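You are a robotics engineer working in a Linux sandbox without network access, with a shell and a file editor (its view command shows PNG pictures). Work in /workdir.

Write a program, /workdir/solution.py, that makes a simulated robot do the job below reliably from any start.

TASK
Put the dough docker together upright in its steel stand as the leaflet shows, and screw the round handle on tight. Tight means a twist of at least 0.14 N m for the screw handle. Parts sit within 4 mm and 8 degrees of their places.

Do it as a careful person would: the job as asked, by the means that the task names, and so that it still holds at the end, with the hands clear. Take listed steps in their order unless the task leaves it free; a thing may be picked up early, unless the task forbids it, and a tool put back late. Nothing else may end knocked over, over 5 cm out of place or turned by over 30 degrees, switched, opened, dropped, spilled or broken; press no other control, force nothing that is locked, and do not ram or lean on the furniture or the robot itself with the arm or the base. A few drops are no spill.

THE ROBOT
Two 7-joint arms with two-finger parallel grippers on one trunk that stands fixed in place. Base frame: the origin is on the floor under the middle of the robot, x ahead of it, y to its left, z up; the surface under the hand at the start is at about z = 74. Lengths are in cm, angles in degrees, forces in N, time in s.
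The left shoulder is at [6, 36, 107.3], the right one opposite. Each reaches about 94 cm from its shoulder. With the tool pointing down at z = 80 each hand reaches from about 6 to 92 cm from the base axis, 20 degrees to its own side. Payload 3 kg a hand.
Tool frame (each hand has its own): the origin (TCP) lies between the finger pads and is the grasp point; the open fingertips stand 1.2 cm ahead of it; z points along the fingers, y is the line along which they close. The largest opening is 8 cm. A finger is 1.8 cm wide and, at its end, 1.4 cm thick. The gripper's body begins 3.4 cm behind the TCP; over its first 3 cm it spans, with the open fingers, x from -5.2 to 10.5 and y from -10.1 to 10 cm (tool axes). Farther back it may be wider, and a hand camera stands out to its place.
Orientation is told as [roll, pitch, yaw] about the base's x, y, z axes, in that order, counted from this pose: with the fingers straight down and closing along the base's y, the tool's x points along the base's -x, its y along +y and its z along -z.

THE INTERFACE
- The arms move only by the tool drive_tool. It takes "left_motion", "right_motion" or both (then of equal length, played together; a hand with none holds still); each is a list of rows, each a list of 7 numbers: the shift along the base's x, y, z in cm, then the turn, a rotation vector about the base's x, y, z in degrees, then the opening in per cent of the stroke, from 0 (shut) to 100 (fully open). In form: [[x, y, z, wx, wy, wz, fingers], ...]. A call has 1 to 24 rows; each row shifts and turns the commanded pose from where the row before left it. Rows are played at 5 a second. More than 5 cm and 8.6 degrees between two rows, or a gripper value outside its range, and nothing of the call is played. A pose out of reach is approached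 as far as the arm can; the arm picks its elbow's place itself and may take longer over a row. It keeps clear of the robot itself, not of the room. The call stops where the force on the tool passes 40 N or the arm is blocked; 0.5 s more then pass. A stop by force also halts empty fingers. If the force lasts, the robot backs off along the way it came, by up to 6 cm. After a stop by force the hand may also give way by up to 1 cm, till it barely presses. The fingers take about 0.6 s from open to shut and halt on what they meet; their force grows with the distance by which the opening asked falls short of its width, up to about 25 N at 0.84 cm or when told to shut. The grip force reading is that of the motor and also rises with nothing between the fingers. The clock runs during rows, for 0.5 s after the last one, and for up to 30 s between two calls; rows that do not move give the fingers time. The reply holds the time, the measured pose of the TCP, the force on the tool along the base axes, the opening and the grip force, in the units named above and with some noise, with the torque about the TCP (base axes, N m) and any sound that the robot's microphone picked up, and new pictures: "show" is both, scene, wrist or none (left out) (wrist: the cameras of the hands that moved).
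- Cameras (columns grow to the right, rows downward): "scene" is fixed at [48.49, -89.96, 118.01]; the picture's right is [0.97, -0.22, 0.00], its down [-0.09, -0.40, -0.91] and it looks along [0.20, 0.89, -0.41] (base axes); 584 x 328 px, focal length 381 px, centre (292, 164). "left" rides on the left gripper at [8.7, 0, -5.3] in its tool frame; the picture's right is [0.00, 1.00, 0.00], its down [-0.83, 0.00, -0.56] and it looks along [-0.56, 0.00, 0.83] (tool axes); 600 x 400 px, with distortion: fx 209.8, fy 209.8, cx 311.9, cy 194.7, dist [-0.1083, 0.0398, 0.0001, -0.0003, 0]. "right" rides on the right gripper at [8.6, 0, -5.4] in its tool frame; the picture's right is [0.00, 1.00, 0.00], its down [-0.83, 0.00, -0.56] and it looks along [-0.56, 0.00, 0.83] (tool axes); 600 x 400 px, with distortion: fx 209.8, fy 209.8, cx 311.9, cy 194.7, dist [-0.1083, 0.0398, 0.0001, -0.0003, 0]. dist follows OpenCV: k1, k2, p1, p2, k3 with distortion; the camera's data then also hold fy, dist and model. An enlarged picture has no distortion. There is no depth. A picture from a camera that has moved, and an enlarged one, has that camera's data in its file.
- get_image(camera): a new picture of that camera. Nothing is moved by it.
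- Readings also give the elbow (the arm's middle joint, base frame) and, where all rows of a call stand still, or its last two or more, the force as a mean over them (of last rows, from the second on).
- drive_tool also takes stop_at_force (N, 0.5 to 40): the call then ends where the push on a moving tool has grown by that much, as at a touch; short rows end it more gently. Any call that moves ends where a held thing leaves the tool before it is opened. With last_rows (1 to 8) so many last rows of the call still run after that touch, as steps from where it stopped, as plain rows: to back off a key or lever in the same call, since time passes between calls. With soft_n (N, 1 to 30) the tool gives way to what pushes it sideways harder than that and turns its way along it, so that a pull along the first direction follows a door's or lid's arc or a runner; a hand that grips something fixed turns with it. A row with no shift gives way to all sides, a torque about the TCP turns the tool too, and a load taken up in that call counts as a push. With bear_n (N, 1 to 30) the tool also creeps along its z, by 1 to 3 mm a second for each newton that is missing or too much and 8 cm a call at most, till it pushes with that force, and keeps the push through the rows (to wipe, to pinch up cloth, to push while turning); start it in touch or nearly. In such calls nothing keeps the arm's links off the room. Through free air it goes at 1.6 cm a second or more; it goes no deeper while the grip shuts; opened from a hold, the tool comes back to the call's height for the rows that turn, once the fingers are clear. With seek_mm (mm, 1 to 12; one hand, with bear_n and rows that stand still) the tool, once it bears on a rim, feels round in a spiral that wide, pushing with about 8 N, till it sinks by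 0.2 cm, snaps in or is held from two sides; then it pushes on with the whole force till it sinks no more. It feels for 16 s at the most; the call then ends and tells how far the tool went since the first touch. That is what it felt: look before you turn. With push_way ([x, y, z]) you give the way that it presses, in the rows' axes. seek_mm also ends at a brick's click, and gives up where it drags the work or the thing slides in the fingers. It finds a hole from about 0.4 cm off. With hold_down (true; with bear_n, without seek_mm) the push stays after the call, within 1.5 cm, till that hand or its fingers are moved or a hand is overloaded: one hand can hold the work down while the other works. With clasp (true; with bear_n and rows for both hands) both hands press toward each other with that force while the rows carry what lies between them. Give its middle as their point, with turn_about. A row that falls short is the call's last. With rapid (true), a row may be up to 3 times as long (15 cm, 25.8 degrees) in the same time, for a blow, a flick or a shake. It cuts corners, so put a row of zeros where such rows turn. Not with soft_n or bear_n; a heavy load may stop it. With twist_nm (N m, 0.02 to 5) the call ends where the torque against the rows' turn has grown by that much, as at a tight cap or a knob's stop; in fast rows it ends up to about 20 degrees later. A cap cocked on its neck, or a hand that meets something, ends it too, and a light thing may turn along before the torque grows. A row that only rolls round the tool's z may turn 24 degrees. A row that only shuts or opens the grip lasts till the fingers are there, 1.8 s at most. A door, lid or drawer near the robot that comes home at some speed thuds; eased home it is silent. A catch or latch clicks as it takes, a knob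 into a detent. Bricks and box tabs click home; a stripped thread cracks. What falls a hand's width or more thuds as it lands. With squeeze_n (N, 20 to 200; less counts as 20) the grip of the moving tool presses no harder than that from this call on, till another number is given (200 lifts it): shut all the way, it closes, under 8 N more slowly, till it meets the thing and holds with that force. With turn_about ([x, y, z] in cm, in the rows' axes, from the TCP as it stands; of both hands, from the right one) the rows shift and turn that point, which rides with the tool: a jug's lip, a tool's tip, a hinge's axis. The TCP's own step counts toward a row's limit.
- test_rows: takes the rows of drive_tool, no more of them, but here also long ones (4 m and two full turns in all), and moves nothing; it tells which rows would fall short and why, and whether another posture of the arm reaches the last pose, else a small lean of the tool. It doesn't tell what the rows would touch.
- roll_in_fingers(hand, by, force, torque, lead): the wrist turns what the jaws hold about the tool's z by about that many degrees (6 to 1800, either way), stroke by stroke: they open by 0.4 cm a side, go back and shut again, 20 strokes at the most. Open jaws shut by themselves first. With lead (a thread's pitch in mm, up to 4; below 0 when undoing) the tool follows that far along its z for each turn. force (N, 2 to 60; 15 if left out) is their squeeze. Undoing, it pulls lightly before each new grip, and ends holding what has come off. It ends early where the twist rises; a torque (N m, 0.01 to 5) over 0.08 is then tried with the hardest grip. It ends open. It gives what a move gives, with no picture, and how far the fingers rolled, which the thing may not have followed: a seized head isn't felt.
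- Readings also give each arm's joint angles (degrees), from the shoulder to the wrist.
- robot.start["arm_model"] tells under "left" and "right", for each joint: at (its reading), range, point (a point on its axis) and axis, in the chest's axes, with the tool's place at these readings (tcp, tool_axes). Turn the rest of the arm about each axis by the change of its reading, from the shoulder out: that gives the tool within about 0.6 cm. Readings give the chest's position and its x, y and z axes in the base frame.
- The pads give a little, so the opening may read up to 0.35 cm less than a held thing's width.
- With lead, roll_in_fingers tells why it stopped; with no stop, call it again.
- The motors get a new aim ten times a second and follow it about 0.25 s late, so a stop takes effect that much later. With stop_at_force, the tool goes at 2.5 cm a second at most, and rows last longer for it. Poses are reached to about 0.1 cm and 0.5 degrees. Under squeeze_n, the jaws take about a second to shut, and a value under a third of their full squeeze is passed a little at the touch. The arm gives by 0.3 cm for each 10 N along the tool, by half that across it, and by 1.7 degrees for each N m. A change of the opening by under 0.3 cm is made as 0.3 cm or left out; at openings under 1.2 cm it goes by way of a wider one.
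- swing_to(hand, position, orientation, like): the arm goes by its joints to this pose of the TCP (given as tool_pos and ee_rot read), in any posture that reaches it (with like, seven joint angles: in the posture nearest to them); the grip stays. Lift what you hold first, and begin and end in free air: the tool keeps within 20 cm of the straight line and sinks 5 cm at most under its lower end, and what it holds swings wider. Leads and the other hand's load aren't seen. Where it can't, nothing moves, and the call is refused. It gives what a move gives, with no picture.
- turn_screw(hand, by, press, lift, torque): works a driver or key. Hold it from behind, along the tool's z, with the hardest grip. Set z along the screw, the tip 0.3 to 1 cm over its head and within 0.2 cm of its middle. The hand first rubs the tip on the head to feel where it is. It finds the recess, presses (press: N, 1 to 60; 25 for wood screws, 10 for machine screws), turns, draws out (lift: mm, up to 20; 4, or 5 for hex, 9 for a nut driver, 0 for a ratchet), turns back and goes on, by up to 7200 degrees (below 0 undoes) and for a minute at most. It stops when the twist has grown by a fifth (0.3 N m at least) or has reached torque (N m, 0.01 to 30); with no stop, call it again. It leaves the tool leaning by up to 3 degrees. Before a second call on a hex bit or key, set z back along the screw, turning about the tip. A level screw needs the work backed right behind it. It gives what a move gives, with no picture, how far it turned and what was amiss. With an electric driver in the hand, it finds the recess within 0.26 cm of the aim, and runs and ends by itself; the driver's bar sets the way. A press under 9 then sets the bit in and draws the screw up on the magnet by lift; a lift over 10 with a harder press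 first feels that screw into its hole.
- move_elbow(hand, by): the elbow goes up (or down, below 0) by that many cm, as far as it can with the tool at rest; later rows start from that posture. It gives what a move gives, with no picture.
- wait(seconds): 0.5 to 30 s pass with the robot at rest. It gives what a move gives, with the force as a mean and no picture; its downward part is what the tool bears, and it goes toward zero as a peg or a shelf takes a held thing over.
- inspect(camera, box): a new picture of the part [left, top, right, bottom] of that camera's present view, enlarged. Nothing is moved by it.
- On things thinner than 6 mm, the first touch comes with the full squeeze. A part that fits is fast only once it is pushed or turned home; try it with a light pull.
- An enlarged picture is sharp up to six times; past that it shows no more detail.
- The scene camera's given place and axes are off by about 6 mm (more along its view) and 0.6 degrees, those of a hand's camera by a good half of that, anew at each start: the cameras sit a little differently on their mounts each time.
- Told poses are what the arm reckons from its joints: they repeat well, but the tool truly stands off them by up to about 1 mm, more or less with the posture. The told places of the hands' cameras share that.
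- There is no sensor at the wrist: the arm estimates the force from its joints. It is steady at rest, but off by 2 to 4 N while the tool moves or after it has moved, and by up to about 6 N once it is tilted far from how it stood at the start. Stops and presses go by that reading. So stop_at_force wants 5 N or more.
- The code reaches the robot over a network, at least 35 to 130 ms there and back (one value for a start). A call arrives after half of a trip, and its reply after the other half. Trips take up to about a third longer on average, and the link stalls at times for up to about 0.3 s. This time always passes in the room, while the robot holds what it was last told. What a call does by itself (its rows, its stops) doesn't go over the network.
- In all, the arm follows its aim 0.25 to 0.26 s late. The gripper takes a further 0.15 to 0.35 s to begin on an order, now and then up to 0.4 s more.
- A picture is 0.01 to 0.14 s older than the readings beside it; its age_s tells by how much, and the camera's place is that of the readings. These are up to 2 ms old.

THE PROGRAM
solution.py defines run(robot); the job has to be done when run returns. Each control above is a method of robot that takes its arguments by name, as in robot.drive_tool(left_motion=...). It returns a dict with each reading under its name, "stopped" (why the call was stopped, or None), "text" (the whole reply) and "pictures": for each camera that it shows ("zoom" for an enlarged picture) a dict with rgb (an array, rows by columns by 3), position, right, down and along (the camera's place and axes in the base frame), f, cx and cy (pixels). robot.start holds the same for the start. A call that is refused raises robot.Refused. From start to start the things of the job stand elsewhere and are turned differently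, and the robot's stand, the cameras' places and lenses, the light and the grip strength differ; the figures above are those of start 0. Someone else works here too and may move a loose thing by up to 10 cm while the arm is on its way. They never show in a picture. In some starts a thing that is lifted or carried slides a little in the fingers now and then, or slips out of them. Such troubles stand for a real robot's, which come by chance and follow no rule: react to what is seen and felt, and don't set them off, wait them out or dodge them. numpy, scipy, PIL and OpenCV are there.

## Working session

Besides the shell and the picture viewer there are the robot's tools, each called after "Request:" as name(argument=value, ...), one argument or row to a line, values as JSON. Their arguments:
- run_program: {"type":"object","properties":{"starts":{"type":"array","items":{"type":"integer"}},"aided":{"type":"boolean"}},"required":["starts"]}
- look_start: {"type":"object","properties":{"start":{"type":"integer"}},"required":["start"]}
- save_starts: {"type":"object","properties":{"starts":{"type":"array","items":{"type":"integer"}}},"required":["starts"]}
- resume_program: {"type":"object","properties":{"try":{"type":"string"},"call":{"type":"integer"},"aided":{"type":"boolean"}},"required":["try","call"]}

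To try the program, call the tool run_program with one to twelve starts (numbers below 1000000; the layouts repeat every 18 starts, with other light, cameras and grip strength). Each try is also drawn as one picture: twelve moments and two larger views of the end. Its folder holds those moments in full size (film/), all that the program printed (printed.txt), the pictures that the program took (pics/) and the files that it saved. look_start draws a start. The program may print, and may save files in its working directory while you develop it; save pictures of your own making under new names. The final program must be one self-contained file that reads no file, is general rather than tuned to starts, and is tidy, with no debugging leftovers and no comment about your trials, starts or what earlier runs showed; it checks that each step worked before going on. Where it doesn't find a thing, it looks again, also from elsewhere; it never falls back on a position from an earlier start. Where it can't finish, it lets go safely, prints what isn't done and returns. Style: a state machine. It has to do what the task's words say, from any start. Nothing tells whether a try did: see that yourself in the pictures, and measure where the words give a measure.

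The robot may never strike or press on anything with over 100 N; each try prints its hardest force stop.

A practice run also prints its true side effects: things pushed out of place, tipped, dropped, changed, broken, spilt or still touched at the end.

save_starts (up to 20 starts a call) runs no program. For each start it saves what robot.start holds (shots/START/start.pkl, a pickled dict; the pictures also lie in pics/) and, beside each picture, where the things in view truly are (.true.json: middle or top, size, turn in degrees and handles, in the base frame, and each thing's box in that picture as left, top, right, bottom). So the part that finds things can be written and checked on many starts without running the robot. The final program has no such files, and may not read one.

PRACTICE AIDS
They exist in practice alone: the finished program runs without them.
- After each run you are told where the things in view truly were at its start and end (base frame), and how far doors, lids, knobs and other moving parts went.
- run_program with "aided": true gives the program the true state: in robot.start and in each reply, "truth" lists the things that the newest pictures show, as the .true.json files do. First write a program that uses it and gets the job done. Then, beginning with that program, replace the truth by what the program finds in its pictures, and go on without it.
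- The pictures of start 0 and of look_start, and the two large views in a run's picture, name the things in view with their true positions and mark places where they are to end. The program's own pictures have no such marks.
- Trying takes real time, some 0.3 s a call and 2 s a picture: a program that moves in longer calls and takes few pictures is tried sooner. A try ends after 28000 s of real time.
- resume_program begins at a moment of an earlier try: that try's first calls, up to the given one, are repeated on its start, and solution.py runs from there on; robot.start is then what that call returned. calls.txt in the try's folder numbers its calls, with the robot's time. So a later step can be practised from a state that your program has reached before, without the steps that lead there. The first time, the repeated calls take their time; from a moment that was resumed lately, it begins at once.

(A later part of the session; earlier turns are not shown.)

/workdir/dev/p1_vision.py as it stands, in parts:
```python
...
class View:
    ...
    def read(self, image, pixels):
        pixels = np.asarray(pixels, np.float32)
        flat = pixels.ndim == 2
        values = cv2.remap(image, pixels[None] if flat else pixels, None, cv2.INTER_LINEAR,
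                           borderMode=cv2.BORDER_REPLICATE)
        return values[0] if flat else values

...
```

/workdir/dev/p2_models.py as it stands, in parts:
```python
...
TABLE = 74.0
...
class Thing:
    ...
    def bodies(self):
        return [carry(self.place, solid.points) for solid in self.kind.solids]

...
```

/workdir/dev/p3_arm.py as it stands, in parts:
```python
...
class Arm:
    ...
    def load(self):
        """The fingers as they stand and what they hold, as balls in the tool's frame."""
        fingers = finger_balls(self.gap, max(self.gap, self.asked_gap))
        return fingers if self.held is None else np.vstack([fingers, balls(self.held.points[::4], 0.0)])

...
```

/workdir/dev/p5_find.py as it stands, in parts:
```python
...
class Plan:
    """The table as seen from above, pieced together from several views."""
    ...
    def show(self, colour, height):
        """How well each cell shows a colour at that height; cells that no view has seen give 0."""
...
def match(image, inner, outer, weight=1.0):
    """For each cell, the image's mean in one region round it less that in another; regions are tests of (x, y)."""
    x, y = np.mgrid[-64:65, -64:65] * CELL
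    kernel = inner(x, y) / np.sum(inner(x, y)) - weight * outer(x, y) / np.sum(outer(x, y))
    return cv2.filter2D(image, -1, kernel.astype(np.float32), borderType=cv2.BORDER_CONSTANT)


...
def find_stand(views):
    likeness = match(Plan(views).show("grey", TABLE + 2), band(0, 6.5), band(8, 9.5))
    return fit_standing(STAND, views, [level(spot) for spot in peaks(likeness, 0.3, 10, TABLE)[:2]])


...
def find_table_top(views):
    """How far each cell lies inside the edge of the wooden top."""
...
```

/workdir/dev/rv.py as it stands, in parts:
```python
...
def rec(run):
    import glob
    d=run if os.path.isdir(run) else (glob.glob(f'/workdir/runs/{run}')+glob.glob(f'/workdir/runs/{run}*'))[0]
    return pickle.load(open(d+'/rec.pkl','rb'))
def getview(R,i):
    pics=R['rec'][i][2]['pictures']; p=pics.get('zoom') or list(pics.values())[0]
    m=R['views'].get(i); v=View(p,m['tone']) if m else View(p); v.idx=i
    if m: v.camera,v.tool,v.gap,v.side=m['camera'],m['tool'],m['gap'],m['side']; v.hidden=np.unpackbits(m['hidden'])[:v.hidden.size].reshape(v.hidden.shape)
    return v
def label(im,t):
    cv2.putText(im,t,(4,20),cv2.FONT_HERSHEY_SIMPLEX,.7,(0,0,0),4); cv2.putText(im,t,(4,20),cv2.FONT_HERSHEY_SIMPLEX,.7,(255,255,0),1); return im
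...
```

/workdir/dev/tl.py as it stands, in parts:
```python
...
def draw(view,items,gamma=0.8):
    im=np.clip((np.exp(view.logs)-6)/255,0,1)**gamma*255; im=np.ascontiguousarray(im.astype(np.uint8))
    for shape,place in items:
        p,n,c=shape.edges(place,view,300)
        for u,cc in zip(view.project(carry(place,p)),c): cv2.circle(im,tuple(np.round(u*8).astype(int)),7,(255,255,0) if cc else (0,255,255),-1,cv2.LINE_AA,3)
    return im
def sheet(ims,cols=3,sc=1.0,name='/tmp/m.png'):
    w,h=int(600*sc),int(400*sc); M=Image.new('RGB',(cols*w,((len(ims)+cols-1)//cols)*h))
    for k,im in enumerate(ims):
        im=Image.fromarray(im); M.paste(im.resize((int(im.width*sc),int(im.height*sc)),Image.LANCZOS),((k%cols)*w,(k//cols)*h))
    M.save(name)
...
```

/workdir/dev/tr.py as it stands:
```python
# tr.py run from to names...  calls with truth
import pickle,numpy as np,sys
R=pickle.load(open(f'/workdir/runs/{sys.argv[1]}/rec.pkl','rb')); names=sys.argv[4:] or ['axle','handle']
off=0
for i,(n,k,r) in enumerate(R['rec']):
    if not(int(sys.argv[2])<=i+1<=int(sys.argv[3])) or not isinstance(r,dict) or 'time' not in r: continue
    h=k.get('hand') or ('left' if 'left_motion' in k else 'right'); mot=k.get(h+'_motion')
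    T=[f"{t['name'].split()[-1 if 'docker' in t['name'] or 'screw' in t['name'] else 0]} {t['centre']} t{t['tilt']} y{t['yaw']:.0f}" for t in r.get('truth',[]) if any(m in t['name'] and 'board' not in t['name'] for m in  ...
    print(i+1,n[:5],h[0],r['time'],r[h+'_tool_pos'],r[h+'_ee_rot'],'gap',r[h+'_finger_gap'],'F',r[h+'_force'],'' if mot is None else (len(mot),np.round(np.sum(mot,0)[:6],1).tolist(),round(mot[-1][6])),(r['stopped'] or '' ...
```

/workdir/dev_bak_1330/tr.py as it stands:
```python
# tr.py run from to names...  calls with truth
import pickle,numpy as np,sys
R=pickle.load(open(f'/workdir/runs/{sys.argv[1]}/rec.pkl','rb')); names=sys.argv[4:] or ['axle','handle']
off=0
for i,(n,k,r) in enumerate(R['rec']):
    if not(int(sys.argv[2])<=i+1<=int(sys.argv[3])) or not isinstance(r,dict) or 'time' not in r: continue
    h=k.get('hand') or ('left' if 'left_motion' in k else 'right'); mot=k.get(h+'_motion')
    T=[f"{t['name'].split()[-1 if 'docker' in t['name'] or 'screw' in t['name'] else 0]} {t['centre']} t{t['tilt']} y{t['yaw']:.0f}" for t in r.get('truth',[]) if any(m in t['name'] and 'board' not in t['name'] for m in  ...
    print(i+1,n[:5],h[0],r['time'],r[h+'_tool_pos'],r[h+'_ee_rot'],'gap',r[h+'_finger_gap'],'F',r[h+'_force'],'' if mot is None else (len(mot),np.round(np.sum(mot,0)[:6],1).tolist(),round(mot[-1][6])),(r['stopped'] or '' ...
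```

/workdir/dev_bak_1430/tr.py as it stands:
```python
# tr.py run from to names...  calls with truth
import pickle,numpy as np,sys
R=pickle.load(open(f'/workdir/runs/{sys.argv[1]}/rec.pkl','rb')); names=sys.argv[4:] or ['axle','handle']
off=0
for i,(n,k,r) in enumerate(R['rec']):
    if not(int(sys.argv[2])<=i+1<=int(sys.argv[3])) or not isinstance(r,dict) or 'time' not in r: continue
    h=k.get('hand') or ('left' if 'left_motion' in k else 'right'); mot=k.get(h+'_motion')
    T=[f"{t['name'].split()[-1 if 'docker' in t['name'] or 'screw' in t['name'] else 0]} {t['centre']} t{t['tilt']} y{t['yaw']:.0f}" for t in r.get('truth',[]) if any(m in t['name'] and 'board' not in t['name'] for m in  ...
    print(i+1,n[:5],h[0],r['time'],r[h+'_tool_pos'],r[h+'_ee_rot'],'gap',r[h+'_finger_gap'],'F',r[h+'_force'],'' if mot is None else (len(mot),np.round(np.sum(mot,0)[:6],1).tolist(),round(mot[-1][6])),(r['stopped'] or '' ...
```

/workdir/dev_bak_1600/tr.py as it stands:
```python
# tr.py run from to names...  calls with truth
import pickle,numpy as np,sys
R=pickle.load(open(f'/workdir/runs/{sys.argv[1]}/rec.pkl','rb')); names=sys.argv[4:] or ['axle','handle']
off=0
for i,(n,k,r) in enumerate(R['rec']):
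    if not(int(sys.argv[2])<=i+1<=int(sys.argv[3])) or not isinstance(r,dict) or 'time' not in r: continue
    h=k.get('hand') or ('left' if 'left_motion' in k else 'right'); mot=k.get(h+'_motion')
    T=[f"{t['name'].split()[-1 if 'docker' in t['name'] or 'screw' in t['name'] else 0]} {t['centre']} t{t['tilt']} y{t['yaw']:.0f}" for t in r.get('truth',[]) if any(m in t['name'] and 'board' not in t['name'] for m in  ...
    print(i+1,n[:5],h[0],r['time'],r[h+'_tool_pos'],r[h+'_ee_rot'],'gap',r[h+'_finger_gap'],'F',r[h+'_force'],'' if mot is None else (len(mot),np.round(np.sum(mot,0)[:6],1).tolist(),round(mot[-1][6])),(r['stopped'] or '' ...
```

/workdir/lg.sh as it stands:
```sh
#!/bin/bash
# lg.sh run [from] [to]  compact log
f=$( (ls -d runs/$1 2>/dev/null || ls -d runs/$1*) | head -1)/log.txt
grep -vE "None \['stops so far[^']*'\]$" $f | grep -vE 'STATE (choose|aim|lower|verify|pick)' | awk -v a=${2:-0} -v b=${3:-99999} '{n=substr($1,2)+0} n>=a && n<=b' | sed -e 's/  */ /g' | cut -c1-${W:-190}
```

```bash
cd /workdir && for s in 54 55 57 56 59 61 63 65; do echo == $s; grep -E "plan handle|probe|inhand.*handle|SETBACK" runs/023_start$s/log.txt | sed -e 's/  */ /g' | cut -c1-170; done; W=200 ./lg.sh 023_start69 83 200 | grep -vE "move_elbow|swing_to|fixtures|views" | cut -c1-200 | head -60
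```

```text
== 54
[100 t114] probe axle (0, 0) sunk 4.55 of 4.70
[108 t122] plan handle right [ 61.55 -15.36 76.31 -16. -20.14 -20.81] held [-1.39 0. 1.7 ] tau 70 gap 3.2 cost 12.6 without [] (12.5s)
[115 t143] SETBACK the handle slipped out of the fingers
[142 t170] plan handle right [ 70.06 -19.11 76.35 -0. 20.57 -39.62] held [ 1.39 -0. 1.7 ] tau 70 gap 3.2 cost 8.5 without [] (0.9s)
[158 t191] inhand#22 handle [157] [ 1.5 -0.03 1.92] moved [ 0.11 -0.03 0.17] [ 0.36 -0.45 -0.61] scores [0.74 0.74 0.74 0.3 0.61 0.5 ] gap 2.29
[169 t202] probe handle (0, 0.75) sunk 0.49 of 1.75
[174 t206] probe handle (0, 0) sunk 1.05 of 1.75
== 55
[104 t120] probe axle (0, 0) sunk 4.62 of 4.69
[110 t126] plan handle right [ 66.35 -29.4 77.52 15.24 -10.06 13.34] held [1.68 0. 0.84] tau 80 gap 3.2 cost 10.8 without [] (7.4s)
[122 t148] inhand#21 handle [121] [ 1.72 -0.09 0.65] moved [-0. -0.09 -0.13] [0.1 0.26 0.02] scores [0.76 0.76 0.39 0.28 0.67 0.3 ] gap 2.32
[130 t156] probe handle (0, 0.75) sunk 0.30 of 1.81
[135 t161] probe handle (0, 0) sunk 0.29 of 1.81
[140 t165] probe handle (0.16, 0) sunk 0.86 of 1.81
== 57
[100 t130] probe axle (0, 0) sunk 4.50 of 4.72
[108 t139] plan handle right [ 71.65 -34.59 76.99 -0. 30.93 110.35] held [-1.56 0. -0.32] tau 60 gap 4.2 cost 3.7 without [] (1.6s)
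[123 t160] inhand#17 handle [122] [-1.58 -0.07 -0.26] moved [-0.01 -0.07 0.09] [-1.01 1.54 0.29] scores [0.73 0.73 0.5 0.61 0.57 0.2 ] gap 2.31
[134 t171] probe handle (0, 0.75) sunk 0.39 of 1.75
[136 t174] probe handle (0, 0) sunk 0.92 of 1.75
== 56
[107 t127] probe axle (0, 0) sunk 4.61 of 4.71
[114 t134] plan handle right [ 75.22 -20.04 76.89 7.63 -10.78 26.03] held [ 3.02 -0. -0.14] tau 80 gap 2.9 cost 16.3 without [] (2.2s)
[127 t153] inhand#21 handle [126] [ 3. 0.02 -0.27] moved [ 0. 0.02 -0.09] [-0.32 0.09 0.58] scores [0.8 0.8 0.3 0.26 0.29 0.26] gap 2.37
[137 t162] probe handle (0, 0.75) sunk 0.22 of 1.80
[142 t167] probe handle (0, 0) sunk 0.85 of 1.80
== 59
[99 t120] probe axle (0, 0) sunk 4.47 of 4.63
[107 t127] plan handle right [ 56.41 -51.03 75.91 -0. 40.07 -41.73] held [ 1. -0. 1.76] tau 50 gap 4.2 cost 3.9 without [] (2.3s)
[122 t149] inhand#19 handle [121] [ 1.01 -0.01 1.89] moved [ 0.03 -0.01 0.11] [-0.28 -0.72 0.5 ] scores [0.7 0.7 0.63 0.48 0.61 0.38] gap 2.28
[133 t160] probe handle (0, 0.75) sunk 0.49 of 1.90
[138 t164] probe handle (0, 0) sunk 1.05 of 1.90
== 61
[99 t127] probe axle (0, 0) sunk 4.62 of 4.65
[106 t134] plan handle right [ 65.33 -30.08 76.93 -0. 20.18 19.45] held [-2.52 0. -0.39] tau 70 gap 4.2 cost 2.4 without [] (0.5s)
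[121 t154] inhand#20 handle [120] [-2.55 0.09 -0.35] moved [0.01 0.08 0.04] [-0.07 0.64 -0.71] scores [0.85 0.86 0.45 0.42 0.32 0.26] gap 2.42
[131 t165] probe handle (0, 0.75) sunk 0.32 of 1.78
[136 t169] probe handle (0, 0) sunk 0.84 of 1.78
== 63
[100 t132] probe axle (0, 0) sunk 4.44 of 4.61
[107 t139] plan handle right [ 79.11 -28.93 76.98 0. -20.93 73.03] held [ 2.53 0. -0.39] tau 70 gap 4.2 cost 3.5 without [] (0.7s)
[120 t159] inhand#21 handle [119] [ 2.53 -0.09 -0.5 ] moved [ 0. -0.09 -0.06] [-0.1 -0.19 0.27] scores [0.84 0.84 0.16 0.24 0.38 0.22] gap 2.35
[125 t165] probe handle (0, 0.75) sunk 0.15 of 1.80
[130 t170] probe handle (0, 0) sunk 0.74 of 1.80
== 65
[101 t122] probe axle (0, 0) sunk 4.61 of 4.68
[107 t128] plan handle right [ 68.66 -46.39 75.75 0. 20.46 3.09] held [-1.58 0. -0.04] tau 70 gap 4.2 cost 2.4 without [] (1.0s)
[122 t148] inhand#19 handle [121] [-1.51 -0.13 0.2 ] moved [ 0.1 -0.14 0.17] [-0.48 1.22 0.69] scores [0.68 0.67 0.35 0.29 0.3 0.16] gap 2.33
[133 t158] probe handle (0, 0.75) sunk 0.27 of 1.79
[138 t163] probe handle (0, 0) sunk 0.80 of 1.79
[83 t102] fit#14 handle [80, 82] [ 68.58 -12.02 75.28] axis [-1. 0.03 -0.01] tilt 90.4 yaw 14.8 score 0.71 (1.0s)
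[83 t102] plan axle right [ 70.55 -21.99 92.12 -0.06 -0.22 14.59] held [ 0. 0. -2.7] tau 0 gap 2.8 cost 0.9 without [] (0.9s)
[85 t107] fit#15 axle [32, 34, 84] [ 70.54 -21.97 94.81] axis [-0. -0. 1.] tilt 0.2 yaw -0.5 score 0.60 (0.1s)
[94 t116] drive_tool right {} pos [64.38, -9.45, 99.15] [-0.2, 0.1, 15.5] F [-0.6, 0.3, -0.2] T [-0.02, 0.08, 0.03] gap 0.0 | stopped in row 3 (right hand): the held thing left the tool; the commanded
[94 t116] SETBACK the axle slipped out of the fingers
[94 t116] STATE recover 0
[96 t119] STATE survey 0
[117 t140] loose guide wheel [ 52.65 -33.64]; guide wheel [ 51.76 -19.03]; pin wheel [70.93 23.84]; pin wheel [59.49 10.88]; pin wheel [48.3 24.4]; pin wheel [73.55 9.66]; spacer [ 69.25 -34.83]; spac
[117 t140] STATE measure 0
[121 t145] fit#16 axle [118, 120] [ 69.44 -21.37 95.15] axis [ 0.01 -0.04 1. ] tilt 2.2 yaw -0.2 score 0.15 (0.0s)
[125 t148] fit#17 axle [122, 124] [ 70.23 -22.77 94.91] axis [ 0.04 -0.02 1. ] tilt 2.5 yaw -0.0 score 0.12 (0.0s)
[130 t157] fit#18 axle [126, 129] [ 47.98 -64.81 73.91] axis [ 0.99 -0.17 0.02] tilt 88.7 yaw -51.3 score 0.20 (0.4s)
[130 t157] fit#19 axle [126, 129] [ 48.82 -64.17 74.28] axis [ 0.99 -0.1 0.09] tilt 84.8 yaw -17.8 score 0.23 (0.5s)
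[130 t157] fit#20 axle [126, 129] [ 48.38 -64.97 73.75] axis [ 0.99 -0.06 0.14] tilt 81.9 yaw 31.9 score 0.27 (0.5s)
[130 t157] fit#21 axle [126, 129] [ 49.21 -65.81 72.88] axis [ 0.99 -0.06 0.12] tilt 82.9 yaw 68.3 score 0.32 (0.5s)
[136 t164] fit#22 axle [132, 135] [ 16. -65.57 74.42] axis [-0.99 -0.16 0.06] tilt 86.4 yaw -81.4 score 0.39 (0.4s)
[136 t164] fit#23 axle [132, 135] [ 16.64 -65.12 75.47] axis [-0.98 -0.04 0.17] tilt 80.3 yaw -86.5 score 0.45 (0.5s)
[136 t164] fit#24 axle [132, 135] [ 15.79 -64.67 75.59] axis [-0.99 0.02 0.13] tilt 82.4 yaw -91.3 score 0.50 (0.5s)
[136 t164] fit#25 axle [132, 135] [ 16.4 -64.8 75.09] axis [-1. -0.01 0.07] tilt 85.7 yaw -89.5 score 0.55 (0.5s)
[136 t164] plan axle right [ 19.51 -64.79 75.87 2.09 24.26 1.27] held [2.41 0. 1.94] tau 110 gap 2.8 cost 5.5 without [] (0.3s)
[138 t169] fit#26 axle [132, 135, 137] [ 16.63 -64.74 75.1 ] axis [-1. -0.02 0.06] tilt 86.5 yaw -89.0 score 0.41 (0.0s)
[141 t173] SETBACK the fingers closed to 0.0 cm on the axle
[141 t173] STATE recover 0
[143 t175] STATE survey 0
[164 t198] loose guide wheel [ 52.65 -33.64]; guide wheel [ 51.76 -19.03]; pin wheel [70.93 23.84]; pin wheel [59.49 10.88]; pin wheel [48.3 24.4]; pin wheel [73.55 9.66]; spacer [ 69.25 -34.83]; spac
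[164 t198] STATE measure 0
[168 t202] fit#27 axle [165, 167] [ 69.94 -20.69 94.74] axis [ 0.02 -0.03 1. ] tilt 2.3 yaw -0.0 score 0.13 (0.0s)
[172 t206] fit#28 axle [169, 171] [ 70.17 -22.71 95.03] axis [ 0.06 -0.02 1. ] tilt 3.4 yaw -0.0 score 0.11 (0.0s)
[177 t213] fit#29 axle [173, 176] [ 48.1 -63.17 74.15] axis [ 0.98 -0.08 -0.19] tilt 100.8 yaw 87.6 score 0.28 (0.4s)
[177 t213] fit#30 axle [173, 176] [ 48.05 -63.03 74.72] axis [ 0.98 -0.08 -0.16] tilt 99.2 yaw 87.8 score 0.34 (0.5s)
[182 t220] fit#31 axle [178, 181] [ 48.56 -62.97 73.98] axis [ 1. 0. -0.06] tilt 93.5 yaw 124.4 score 0.37 (0.4s)
[182 t220] fit#32 axle [178, 181] [ 48.4 -63.41 75.04] axis [ 1. -0.01 -0.01] tilt 90.4 yaw 89.5 score 0.45 (0.5s)
[182 t220] fit#33 axle [178, 181] [ 48.47 -63.39 75.27] axis [ 1. -0.01 -0. ] tilt 90.1 yaw 89.4 score 0.47 (0.0s)
[182 t220] plan axle right [ 45.47 -63.25 76.12 -9.13 39.74 -6.53] held [-2.85 0. -1.28] tau 50 gap 2.8 cost 5.2 without [] (1.8s)
[185 t228] fit#34 axle [178, 181, 184] [ 48.42 -63.62 75.34] axis [ 1. -0.02 -0. ] tilt 90.2 yaw 89.2 score 0.32 (0.0s)
[185 t228] SETBACK the axle is not where it was
[185 t228] STATE recover 0
[187 t230] STATE survey 0
```

```bash
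cd /workdir && grep -E "plan handle|SETBACK" runs/023_start60/log.txt | head -3 | cut -c1-200; n=$(grep -m1 "SETBACK" runs/023_start60/log.txt | sed 's/\[\([0-9]*\) .*/\1/'); python3 dev/tr.py 023_start60 $((n-8)) $((n+22)) "screw handle" | cut -c1-220; n=$(grep -m1 "SETBACK" runs/023_start54/log.txt | sed 's/\[\([0-9]*\) .*/\1/'); python3 dev/tr.py 023_start54 $((n-5)) $((n+18)) "screw handle" | cut -c1-220
```

```text
[104 t131]   plan handle right [ 74.01 -37.8   76.89  -0.    20.02  27.51] held [-2.52 -0.   -0.39] tau 70 gap 4.2 cost 3.4 without [] (2.1s)
[112 t144] SETBACK the handle slipped out of the fingers
[135 t168] SETBACK not in sight: handle
105 drive r 136.1 [74.06, -37.83, 81.24] [0.0, 20.1, 27.4] gap 4.17 F [-1.6, 0.1, -0.1] (17, [7.7, -45.4, -17.9, -9.2, 17.8, 0.4], 52)   | handle [76.2, -36.7, 76.4] t90 y116
107 drive r 137.2 [73.95, -37.87, 79.51] [-0.2, 20.5, 27.3] gap 4.17 F [-0.4, 0.1, -0.7] (1, [-0.1, -0.0, -1.7, -0.3, 0.3, -0.2], 52)   | handle [76.2, -36.7, 76.4] t90 y116
108 drive r 138.1 [73.95, -37.9, 79.35] [-0.2, 20.4, 27.3] gap 4.17 F [-0.3, -0.3, 0.5] (1, [-0.0, 0.0, -0.1, 0.1, -0.1, -0.0], 52)   | handle [76.2, -36.7, 76.4] t90 y116
109 drive r 138.9 [73.86, -37.83, 79.4] [-0.2, 20.4, 27.3] gap 4.17 F [0.4, 0.4, 0.6] (1, [-0.0, 0.1, 0.0, 0.1, 0.0, -0.0], 52)   | handle [76.2, -36.7, 76.4] t90 y116
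110 drive r 140.5 [73.91, -37.8, 76.85] [-0.2, 20.5, 27.3] gap 4.17 F [0.5, 0.9, -0.1] (1, [0.0, 0.0, -2.5, 0.0, 0.0, 0.0], 52)   | handle [76.2, -36.7, 76.4] t90 y116
111 drive r 142.1 [73.91, -37.8, 76.86] [-0.2, 20.5, 27.3] gap 2.38 F [-0.5, 0.2, 0.3] (1, [0.0, 0.0, 0.0, 0.0, 0.0, 0.0], 0)   | handle [76.1, -36.6, 76.4] t90 y117
112 drive r 143.7 [73.88, -37.8, 81.35] [-0.2, 20.5, 27.3] gap 0.0 F [-1.3, 0.0, -1.0] (5, [0.0, 0.0, 4.5, 0.0, 0.0, 0.0], 0) stopped in row 5 (right hand): the held thing left the tool;  | handle [76.3, -37.9, 76.4] t87
113 drive r 145.0 [73.89, -37.8, 81.38] [-0.2, 20.5, 27.3] gap 1.01 F [-1.0, 0.2, -0.8] (1, [0.0, 0.0, 0.0, 0.0, 0.0, 0.0], 12)   | handle [81.1, -58.0, 75.2] t90 y108
114 drive r 146.2 [73.83, -37.74, 86.38] [-0.2, 20.4, 27.3] gap 1.01 F [-0.5, 1.2, -2.0] (3, [0.0, 0.0, 5.0, 0.0, 0.0, 0.0], 12)   | handle [87.6, -53.2, 6.3] t90 y-8 heard: thud
115 drive r 148.6 [42.04, -36.05, 101.95] [-0.2, 0.1, -0.3] gap 8.0 F [0.0, -0.6, -0.1] (9, [-31.8, 1.7, 15.6, 5.0, -19.6, -27.3], 100)   | handle [94.7, -53.8, 6.2] t90 y-3
116 drive l 149.5 [41.95, 35.99, 101.98] [0.1, -0.2, -0.3] gap 8.0 F [0.4, -2.0, 0.9] (1, [0.0, -0.0, 0.0, 0.0, 0.0, 0.0], 100)   | handle [94.7, -53.8, 6.2] t90 y-3
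118 drive l 151.6 [66.0, 36.01, 101.95] [0.1, -0.1, -0.3] gap 8.0 F [-1.2, -1.4, 0.8] (7, [24.0, 0.0, 0.0, 0.0, 0.0, 0.0], 100)   | handle [94.7, -53.8, 6.2] t90 y-3
119 move_ l 152.5 [65.97, 36.02, 101.96] [0.1, -0.2, -0.3] gap 8.0 F [-1.0, -1.4, 1.1]    | handle [94.7, -53.8, 6.2] t90 y-3
121 drive l 154.7 [66.01, 9.98, 101.98] [0.2, -0.2, -0.3] gap 8.0 F [-0.3, -0.8, 0.6] (7, [0.0, -26.0, 0.0, 0.0, 0.0, 0.0], 100)   | handle [94.7, -53.8, 6.2] t90 y-3
123 drive l 156.6 [45.94, 12.0, 101.92] [0.1, -0.3, -0.3] gap 8.0 F [-1.1, -1.9, 0.6] (6, [-20.0, 2.0, 0.0, 0.0, 0.0, 0.0], 100)   | handle [94.7, -53.8, 6.2] t90 y-3
125 drive l 158.7 [41.92, 36.04, 101.99] [0.0, -0.2, -0.3] gap 8.0 F [-0.3, -1.5, 0.0] (7, [-4.0, 24.0, 0.0, 0.0, 0.0, 0.0], 100)   | handle [94.7, -53.8, 6.2] t90 y-3
126 swing l 160.0 [42.02, 36.03, 101.95] [0.1, -0.1, 0.2] gap 8.0 F [-0.8, -1.9, 0.8]    | handle [94.7, -53.8, 6.2] t90 y-3
127 drive r 160.8 [42.03, -36.05, 101.96] [-0.2, 0.3, -0.2] gap 8.0 F [0.3, 0.0, 0.3] (1, [0.0, -0.0, 0.0, 0.0, 0.0, 0.0], 100)   | handle [94.7, -53.8, 6.2] t90 y-3
129 drive r 162.9 [66.0, -36.05, 101.97] [-0.2, 0.4, -0.2] gap 8.0 F [-0.1, 0.0, 0.0] (7, [24.0, 0.0, 0.0, 0.0, 0.0, 0.0], 100)   | handle [94.7, -53.8, 6.2] t90 y-3
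131 drive r 165.1 [65.99, -10.05, 101.97] [-0.1, 0.1, 0.1] gap 8.0 F [-0.1, 0.2, -0.3] (7, [0.0, 26.0, 0.0, 0.0, 0.0, 0.0], 100)   | handle [94.7, -53.8, 6.2] t90 y-3
133 drive r 167.0 [46.05, -12.07, 101.99] [0.1, -0.1, 0.1] gap 8.0 F [0.5, 0.0, -0.6] (6, [-20.0, -2.0, 0.0, 0.0, 0.0, 0.0], 100)   | handle [94.7, -53.8, 6.2] t90 y-3
134 move_ r 167.9 [46.05, -12.11, 101.97] [0.0, 0.0, 0.1] gap 8.0 F [0.8, 0.8, -0.8]    | handle [94.7, -53.8, 6.2] t90 y-3
111 drive r 136.8 [61.62, -14.77, 78.76] [-16.2, -20.5, -20.6] gap 3.18 F [3.6, 0.2, -0.4] (1, [-0.4, -0.4, -1.6, -0.1, -0.0, 0.3], 40)   | handle [63.0, -16.6, 75.2] t90 y-116
112 drive r 138.4 [61.4, -15.4, 76.34] [-16.2, -20.5, -20.6] gap 3.18 F [2.8, 1.2, -0.6] (1, [-0.3, -0.6, -2.4, 0.0, 0.0, 0.0], 40)   | handle [63.0, -16.6, 75.2] t90 y-116
113 drive r 139.5 [61.37, -15.41, 76.34] [-16.2, -20.5, -20.6] gap 2.28 F [2.9, 0.0, 1.1] (1, [0.0, 0.0, 0.0, 0.0, 0.0, 0.0], 0)   | handle [63.0, -16.6, 75.2] t90 y-115
114 drive r 141.0 [61.33, -15.43, 80.82] [-16.2, -20.5, -20.6] gap 2.27 F [1.6, 0.1, -0.8] (5, [0.0, 0.0, 4.5, 0.0, 0.0, 0.0], 0)   | handle [63.0, -16.6, 79.7] t90 y-115
115 drive r 142.7 [61.32, -15.42, 94.65] [-16.1, -20.5, -20.6] gap 0.0 F [3.5, 0.2, -0.1] (24, [-3.1, 0.6, 21.5, -37.2, 53.8, 122.9], 0) stopped in row 5 (right hand): the held thing left the tool;  | handle [65.0, -20.9
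116 drive r 143.7 [61.31, -15.43, 94.65] [-16.2, -20.5, -20.7] gap 1.0 F [4.1, 0.2, -0.4] (1, [0.0, 0.0, 0.0, 0.0, 0.0, 0.0], 12)   | handle [68.5, -18.0, 75.2] t91 y-131
117 drive r 144.9 [61.26, -15.43, 99.63] [-16.2, -20.4, -20.7] gap 1.0 F [1.5, -0.3, -2.0] (3, [0.0, 0.0, 5.0, 0.0, 0.0, 0.0], 12)   | handle [68.5, -18.0, 75.2] t91 y-131
118 drive r 147.0 [42.02, -35.93, 102.03] [0.1, -0.3, 0.1] gap 8.0 F [0.7, -0.8, 1.0] (8, [-19.3, -20.6, 2.4, 19.2, 17.2, 23.5], 100)   | handle [68.5, -18.0, 75.2] t91 y-131
119 swing r 148.4 [42.03, -35.98, 101.99] [0.0, -0.2, 0.1] gap 8.0 F [0.4, -2.0, 1.0]    | handle [68.5, -18.0, 75.2] t91 y-131
120 drive l 149.2 [41.98, 36.02, 102.02] [0.0, 0.2, -0.1] gap 7.94 F [-1.1, 0.5, -0.4] (1, [0.0, -0.0, 0.0, 0.0, 0.0, 0.0], 100)   | handle [68.5, -18.0, 75.2] t91 y-131
122 drive l 151.2 [66.01, 35.93, 101.97] [0.0, 0.3, -0.2] gap 7.94 F [-1.2, 0.7, 0.2] (7, [24.0, 0.0, 0.0, 0.0, 0.0, 0.0], 100)   | handle [68.5, -18.0, 75.2] t91 y-131
124 drive l 153.2 [66.02, 9.97, 101.99] [0.1, 0.2, -0.1] gap 7.94 F [-0.3, 0.3, -0.6] (7, [0.0, -26.0, 0.0, 0.0, 0.0, 0.0], 100)   | handle [68.5, -18.0, 75.2] t91 y-131
126 drive l 155.0 [45.95, 12.02, 101.98] [0.0, 0.1, -0.1] gap 7.94 F [-1.1, 0.9, -0.1] (6, [-20.0, 2.0, 0.0, 0.0, 0.0, 0.0], 100)   | handle [68.5, -18.0, 75.2] t91 y-131
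128 drive l 157.0 [41.91, 36.01, 102.02] [-0.1, 0.2, -0.2] gap 7.94 F [-1.3, -0.8, 1.1] (7, [-4.0, 24.0, 0.0, 0.0, 0.0, 0.0], 100)   | handle [68.5, -18.0, 75.2] t91 y-131
129 swing l 158.1 [41.99, 35.99, 102.01] [0.0, 0.2, -0.1] gap 7.94 F [-0.2, 0.7, 1.0]    | handle [68.5, -18.0, 75.2] t91 y-131
130 drive r 158.9 [42.01, -35.98, 102.03] [-0.1, -0.1, 0.1] gap 8.0 F [0.0, -1.8, 0.6] (1, [0.0, -0.0, 0.0, 0.0, 0.0, 0.0], 100)   | handle [68.5, -18.0, 75.2] t91 y-131
132 drive r 160.9 [66.07, -35.98, 101.97] [0.0, 0.0, 0.1] gap 8.0 F [-1.1, -1.9, 0.2] (7, [24.0, 0.0, 0.0, 0.0, 0.0, 0.0], 100)   | handle [68.5, -18.0, 75.2] t91 y-131
```

```bash
cd /workdir && cat > dev/hd.py <<'EOF'
import pickle,sys,glob,re,os
import numpy as np
np.set_printoptions(precision=1,suppress=True,linewidth=220)
for run in sorted(sum((glob.glob(f'/workdir/runs/{a}*') for a in sys.argv[1:]),[])):
    if not os.path.exists(f'{run}/log.txt'): continue
    L=open(f'{run}/log.txt').read().split('\n'); d=None
    for k,l in enumerate(L):
        m=re.match(r'\[(\d+) t\d+\] SETBACK the handle slipped',l)
        if not m: continue
        d=d or pickle.load(open(f'{run}/rec.pkl','rb')); i=int(m[1])
        if i>len(d['rec']): continue
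        forced='DROPPED' in L[k-1]+L[k-2]
        r=d['rec'][i-1]; side='left' if 'left_motion' in r[1] else 'right'
        tr=[(round(x[2]['time']-r[2]['time'],1),t['centre'],t['tilt']) for x in d['rec'][i-1:i+8] if isinstance(x[2],dict) for t in x[2].get('truth',[]) if t['name']=='screw handle']
        out=[];
        for t in tr:
            if not out or np.linalg.norm(np.subtract(t[1],out[-1][1]))>.2: out.append(t)
        print(run[-11:],'forced' if forced else 'NATURAL',r[2][side+'_tool_pos'],r[2][side+'_ee_rot'],out)
EOF
python3 dev/hd.py 00 01 02; python3 dev/slips.py 02 | tail -50
```

```text
020_start46 407 pick 10 dt 6.1 gap 5.26 [68.3 22.6 76.8] -> [ 64.8 -14.5  99.2] [('pin wheel', (76.8, -17.6, 74.7), 0)] stand [[64.5, -8.5, 76.6]]
020_start46 508 pick 13 dt 3.9 gap 5.26 [55.  27.  76.1] -> [59.7 16.7 88. ] [('pin wheel', (55.7, 20.1, 76.1), 168)] stand [[64.5, -8.5, 76.6]]
021_start54 117 pick 2 dt 3.2 gap 5.02 [ 57.5 -31.8  76.7] -> [ 65.4 -26.7  91.3] [('guide wheel', (61.3, -29.5, 75.7), 0)] stand [[69.5, -8.5, 76.6]]
021_start54 220 pick 6 dt 3.8 gap 5.27 [78.4 15.  76.9] -> [75.4 -6.  99.1] [('pin wheel', (71.9, 1.8, 74.7), 0)] stand [[69.5, -8.5, 76.6]]
021_start54 350 pick 11 dt 10.7 gap 5.27 [53.2 22.6 75.7] -> [ 58.4 -14.1  99.3] [('pin wheel', (57.3, -17.4, 74.7), 0)] stand [[69.5, -8.5, 76.6]]
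021_start54 482 pick 15 dt 1.3 gap 2.32 [53.3 -3.3 75.6] -> [53.4 -3.3 79.8] [('vanilla', (48.5, 76.5, 78.2), 0), ('caddy', (60.5, 76.5, 75.7), 0)] stand [[69.5, -8.5, 76.6]]
021_start58 160 pick 4 dt 3.5 gap 1.99 [ 65.5 -21.1  76.7] -> [ 68.6 -13.7  95. ] [('spacer', (66.3, -17.7, 75.7), 0)] stand [[64.5, -3.5, 76.6]]
021_start60 262 pick 9 dt 5.6 gap 5.23 [63.7 33.  76.1] -> [69.6  8.7 95.9] [('pin wheel', (66.8, 6.8, 74.7), 180)] stand [[69.5, -3.5, 76.6]]
021_start62 161 pick 4 dt 1.3 gap 2.1 [ 66.  -31.5  76.7] -> [ 66.  -31.4  81.1] [] stand [[64.5, -8.5, 76.6]]
021_start62 347 pick 12 dt 6.5 gap 2.31 [ 58.8 -33.7  77.4] -> [ 70.  -45.2  86. ] [('screw handle', (89.9, -91.2, 1.2), 90)] stand [[64.5, -8.5, 76.6]]
021_start64 425 pick 12 dt 1.6 gap 2.27 [ 64.7 -41.9  76.8] -> [ 64.7 -41.8  81.3] [('screw handle', (9.4, -95.6, 1.2), 90)] stand [[64.5, -8.5, 76.6]]
023_start54 115 pick 2 dt 3.2 gap 2.28 [ 61.4 -15.4  76.3] -> [ 61.3 -15.4  94.7] [('screw handle', (68.5, -18.0, 75.2), 91)] stand [[69.5, -8.5, 76.6]]
023_start60 112 pick 2 dt 1.6 gap 2.38 [ 73.9 -37.8  76.9] -> [ 73.9 -37.8  81.3] [('screw handle', (94.7, -53.8, 6.2), 90)] stand [[69.5, -3.5, 76.6]]
023_start69 94 pick 1 dt 4.2 gap 0.96 [ 70.6 -22.   92.1] -> [64.4 -9.4 99.2] [('docker axle', (67.2, -15.9, 83.8), 0)] stand [[64.5, -3.5, 76.6]]Traceback (most recent call last):
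  File "/workdir/dev/hd.py", line 14, in <module>
    tr=[(round(x[2]['time']-r[2]['time'],1),t['centre'],t['tilt']) for x in d['rec'][i-1:i+8] if isinstance(x[2],dict) for t in x[2].get('truth',[]) if t['name']=='screw handle']
               ~~~~^^^^^^^^
KeyError: 'time'
```

```bash
cd /workdir && sed -i "s/if isinstance(x\[2\],dict) for t in/if isinstance(x[2],dict) and 'time' in x[2] for t in/" dev/hd.py && python3 dev/hd.py 00 01 02; python3 dev/slips.py 01 | cut -c1-200
```

```text
016_start37 NATURAL [48.06, -0.26, 94.99] [-0.3, 0.0, -151.5] [(0.0, [50.2, 0.6, 75.8], 97), (0.9, [49.6, 0.7, 75.2], 90)]
016_start42 NATURAL [52.02, 3.87, 84.02] [-0.3, -0.2, 49.6] [(0.0, [52.0, 4.0, 77.5], 0)]
016_start42 NATURAL [52.03, 4.0, 83.55] [0.1, 0.0, 35.6] [(0.0, [51.9, 4.3, 77.5], 1)]
016_start48 NATURAL [58.28, 6.24, 82.25] [-2.8, 69.6, 57.5] [(0.0, [58.1, 6.1, 76.7], 90)]
016_start48 NATURAL [58.5, 6.33, 81.13] [0.2, -37.4, -104.4] [(0.0, [58.4, 7.6, 76.6], 90)]
021_start54 NATURAL [53.42, -3.3, 79.79] [-1.6, -20.7, 134.5] [(0.0, [52.0, -1.9, 75.2], 90)]
021_start62 NATURAL [70.02, -45.16, 85.95] [-0.3, 11.8, -22.7] [(0.0, [67.8, -48.4, 75.2], 90), (1.0, [71.0, -62.7, 75.2], 90), (2.2, [75.3, -88.1, 1.9], 101), (4.3, [89.8, -91.3, 1.2], 90)]
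021_start64 NATURAL [64.7, -41.79, 81.34] [-1.2, -20.6, 144.5] [(0.0, [63.1, -41.7, 76.4], 91), (1.1, [59.4, -56.3, 75.2], 90), (2.3, [58.3, -72.2, 60.1], 118), (6.6, [9.4, -95.6, 1.2], 90)]
023_start54 NATURAL [61.32, -15.42, 94.65] [-16.1, -20.5, -20.6] [(0.0, [65.0, -20.9, 76.7], 78), (1.0, [68.5, -18.0, 75.2], 91)]
023_start60 NATURAL [73.88, -37.8, 81.35] [-0.2, 20.5, 27.3] [(0.0, [76.3, -37.9, 76.4], 87), (1.3, [81.1, -58.0, 75.2], 90), (2.5, [87.6, -53.2, 6.3], 90), (4.9, [94.7, -53.8, 6.2], 90)]
016_start37 308 pick 12 dt 8.5 gap 2.24 [ 64.7 -29.5  77.5] -> [48.1 -0.3 95. ] [('screw handle', (49.6, 0.7, 75.2), 90)] stand [[64.5, -3.5, 76.6]]
016_start40 84 pick 1 dt 1.5 gap 0.97 [ 70.5 -22.   92.1] -> [ 70.5 -22.   96.7] [] stand [[64.5, -3.5, 76.6]]
016_start41 242 pick 7 dt 4.5 gap 5.25 [66.7 23.2 76.8] -> [69.9 -6.8 98.8] [('pin wheel', (78.0, 0.8, 74.7), 180)] stand [[64.5, -8.5, 76.6]]
016_start41 273 pick 8 dt 3.1 gap 5.25 [78.1  1.2 75.8] -> [74.6 -3.5 90.5] [('vanilla', (43.5, 76.5, 78.2), 0), ('pin wheel', (67.9, 7.2, 75.9), 180)] stand [[64.5, -8.5, 76.6]]
016_start42 238 pick 7 dt 1.4 gap 5.26 [78.  29.  76.8] -> [78.  29.  81.2] [] stand [[69.5, -3.5, 76.6]]
016_start42 414 pick 15 dt 1.4 gap 2.34 [52.   4.  79.7] -> [52.   3.9 84. ] [] stand [[69.5, -3.5, 76.6]]
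016_start42 448 pick 16 dt 1.2 gap 2.34 [52.   4.  79.6] -> [52.   4.  83.5] [] stand [[69.5, -3.5, 76.6]]
016_start48 318 pick 12 dt 3.5 gap 5.12 [ 61.2 -22.8  76.1] -> [ 63.2 -15.5  87.8] [('guide wheel', (62.2, -18.2, 75.7), 0)] stand [[74.5, 11.5, 76.6]]
016_start48 431 pick 15 dt 9.5 gap 2.3 [75.4 37.9 78.4] -> [58.3  6.2 82.2] [('pin wheel', (64.7, 16.8, 76.7), 89), ('spacer', (61.5, 11.7, 76.6), 89)] stand [[74.5, 11.5, 76.6]]
```

```bash
cd /workdir && export OMP_NUM_THREADS=1 OPENBLAS_NUM_THREADS=1; grep -m2 -E "^\[117.*(loose|views)" runs/023_start69/log.txt | cut -c1-900; cat > /tmp/a.py <<'EOF'
exec(open('/workdir/dev/rv.py').read().split("if __name__")[0])
R=rec('023_start69'); idx=[i for i in R['views'] if 96<i<118]; print(idx)
views=[getview(R,i) for i in idx]
ims=[label(draw(v,[]),str(v.idx)) for v in views[4:]]
stand=find_stand(views); P=Plan(views,stand.bodies[1:]); top=find_table_top(views)
def im(a): return cv2.resize(np.dstack([np.uint8(np.clip(a,0,1)*255)]*3)[::-1,::-1],(600,308)).copy()
def pad(a): return np.vstack([a,np.zeros((92,600,3),np.uint8)])
b=P.show('black',TABLE+4)
ims+=[pad(im(P.show('black',TABLE+1.6)*(top>2)+.2*(top>2))),pad(im(b*(top>2)+.2*(top>2)))]
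sheet(ims,2,1)
EOF
python3 /tmp/a.py
```

```text
[117 t140]   views [99, 101, 103, 106, 109, 111, 113, 116] tones [ 0.26 -0.39  4.85  0.27 -0.41  4.8 ]
[117 t140]   loose guide wheel [ 52.65 -33.64]; guide wheel [ 51.76 -19.03]; pin wheel [70.93 23.84]; pin wheel [59.49 10.88]; pin wheel [48.3 24.4]; pin wheel [73.55  9.66]; spacer [ 69.25 -34.83]; spacer [ 68.03 -26.43]; spacer [ 73.42 -39.02]; handle [ 68.57 -12.01]; axle [ 70.6  -22.09]; axle [ 67.6 -12. ]; axle [ 31.6 -60.8]; axle [ 53.6 -60.8]; axle [ 45.6 -61.2]; guide wheel [ 52.4 -34. ]; guide wheel [ 51.6 -19.2]; pin wheel [71.2 24. ]; pin wheel [59.6 10.8]; pin wheel [48. 24.]; pin wheel [73.6  9.6]; pin wheel [ 67.2 -10.4]; pin wheel [91.6 15.2]; spacer [ 69.2 -34.8]; spacer [ 68.  -26.4]; spacer [ 72.8 -38.8]; handle [ 67.6 -12. ]
[99, 101, 103, 106, 109, 111, 113, 116]
```

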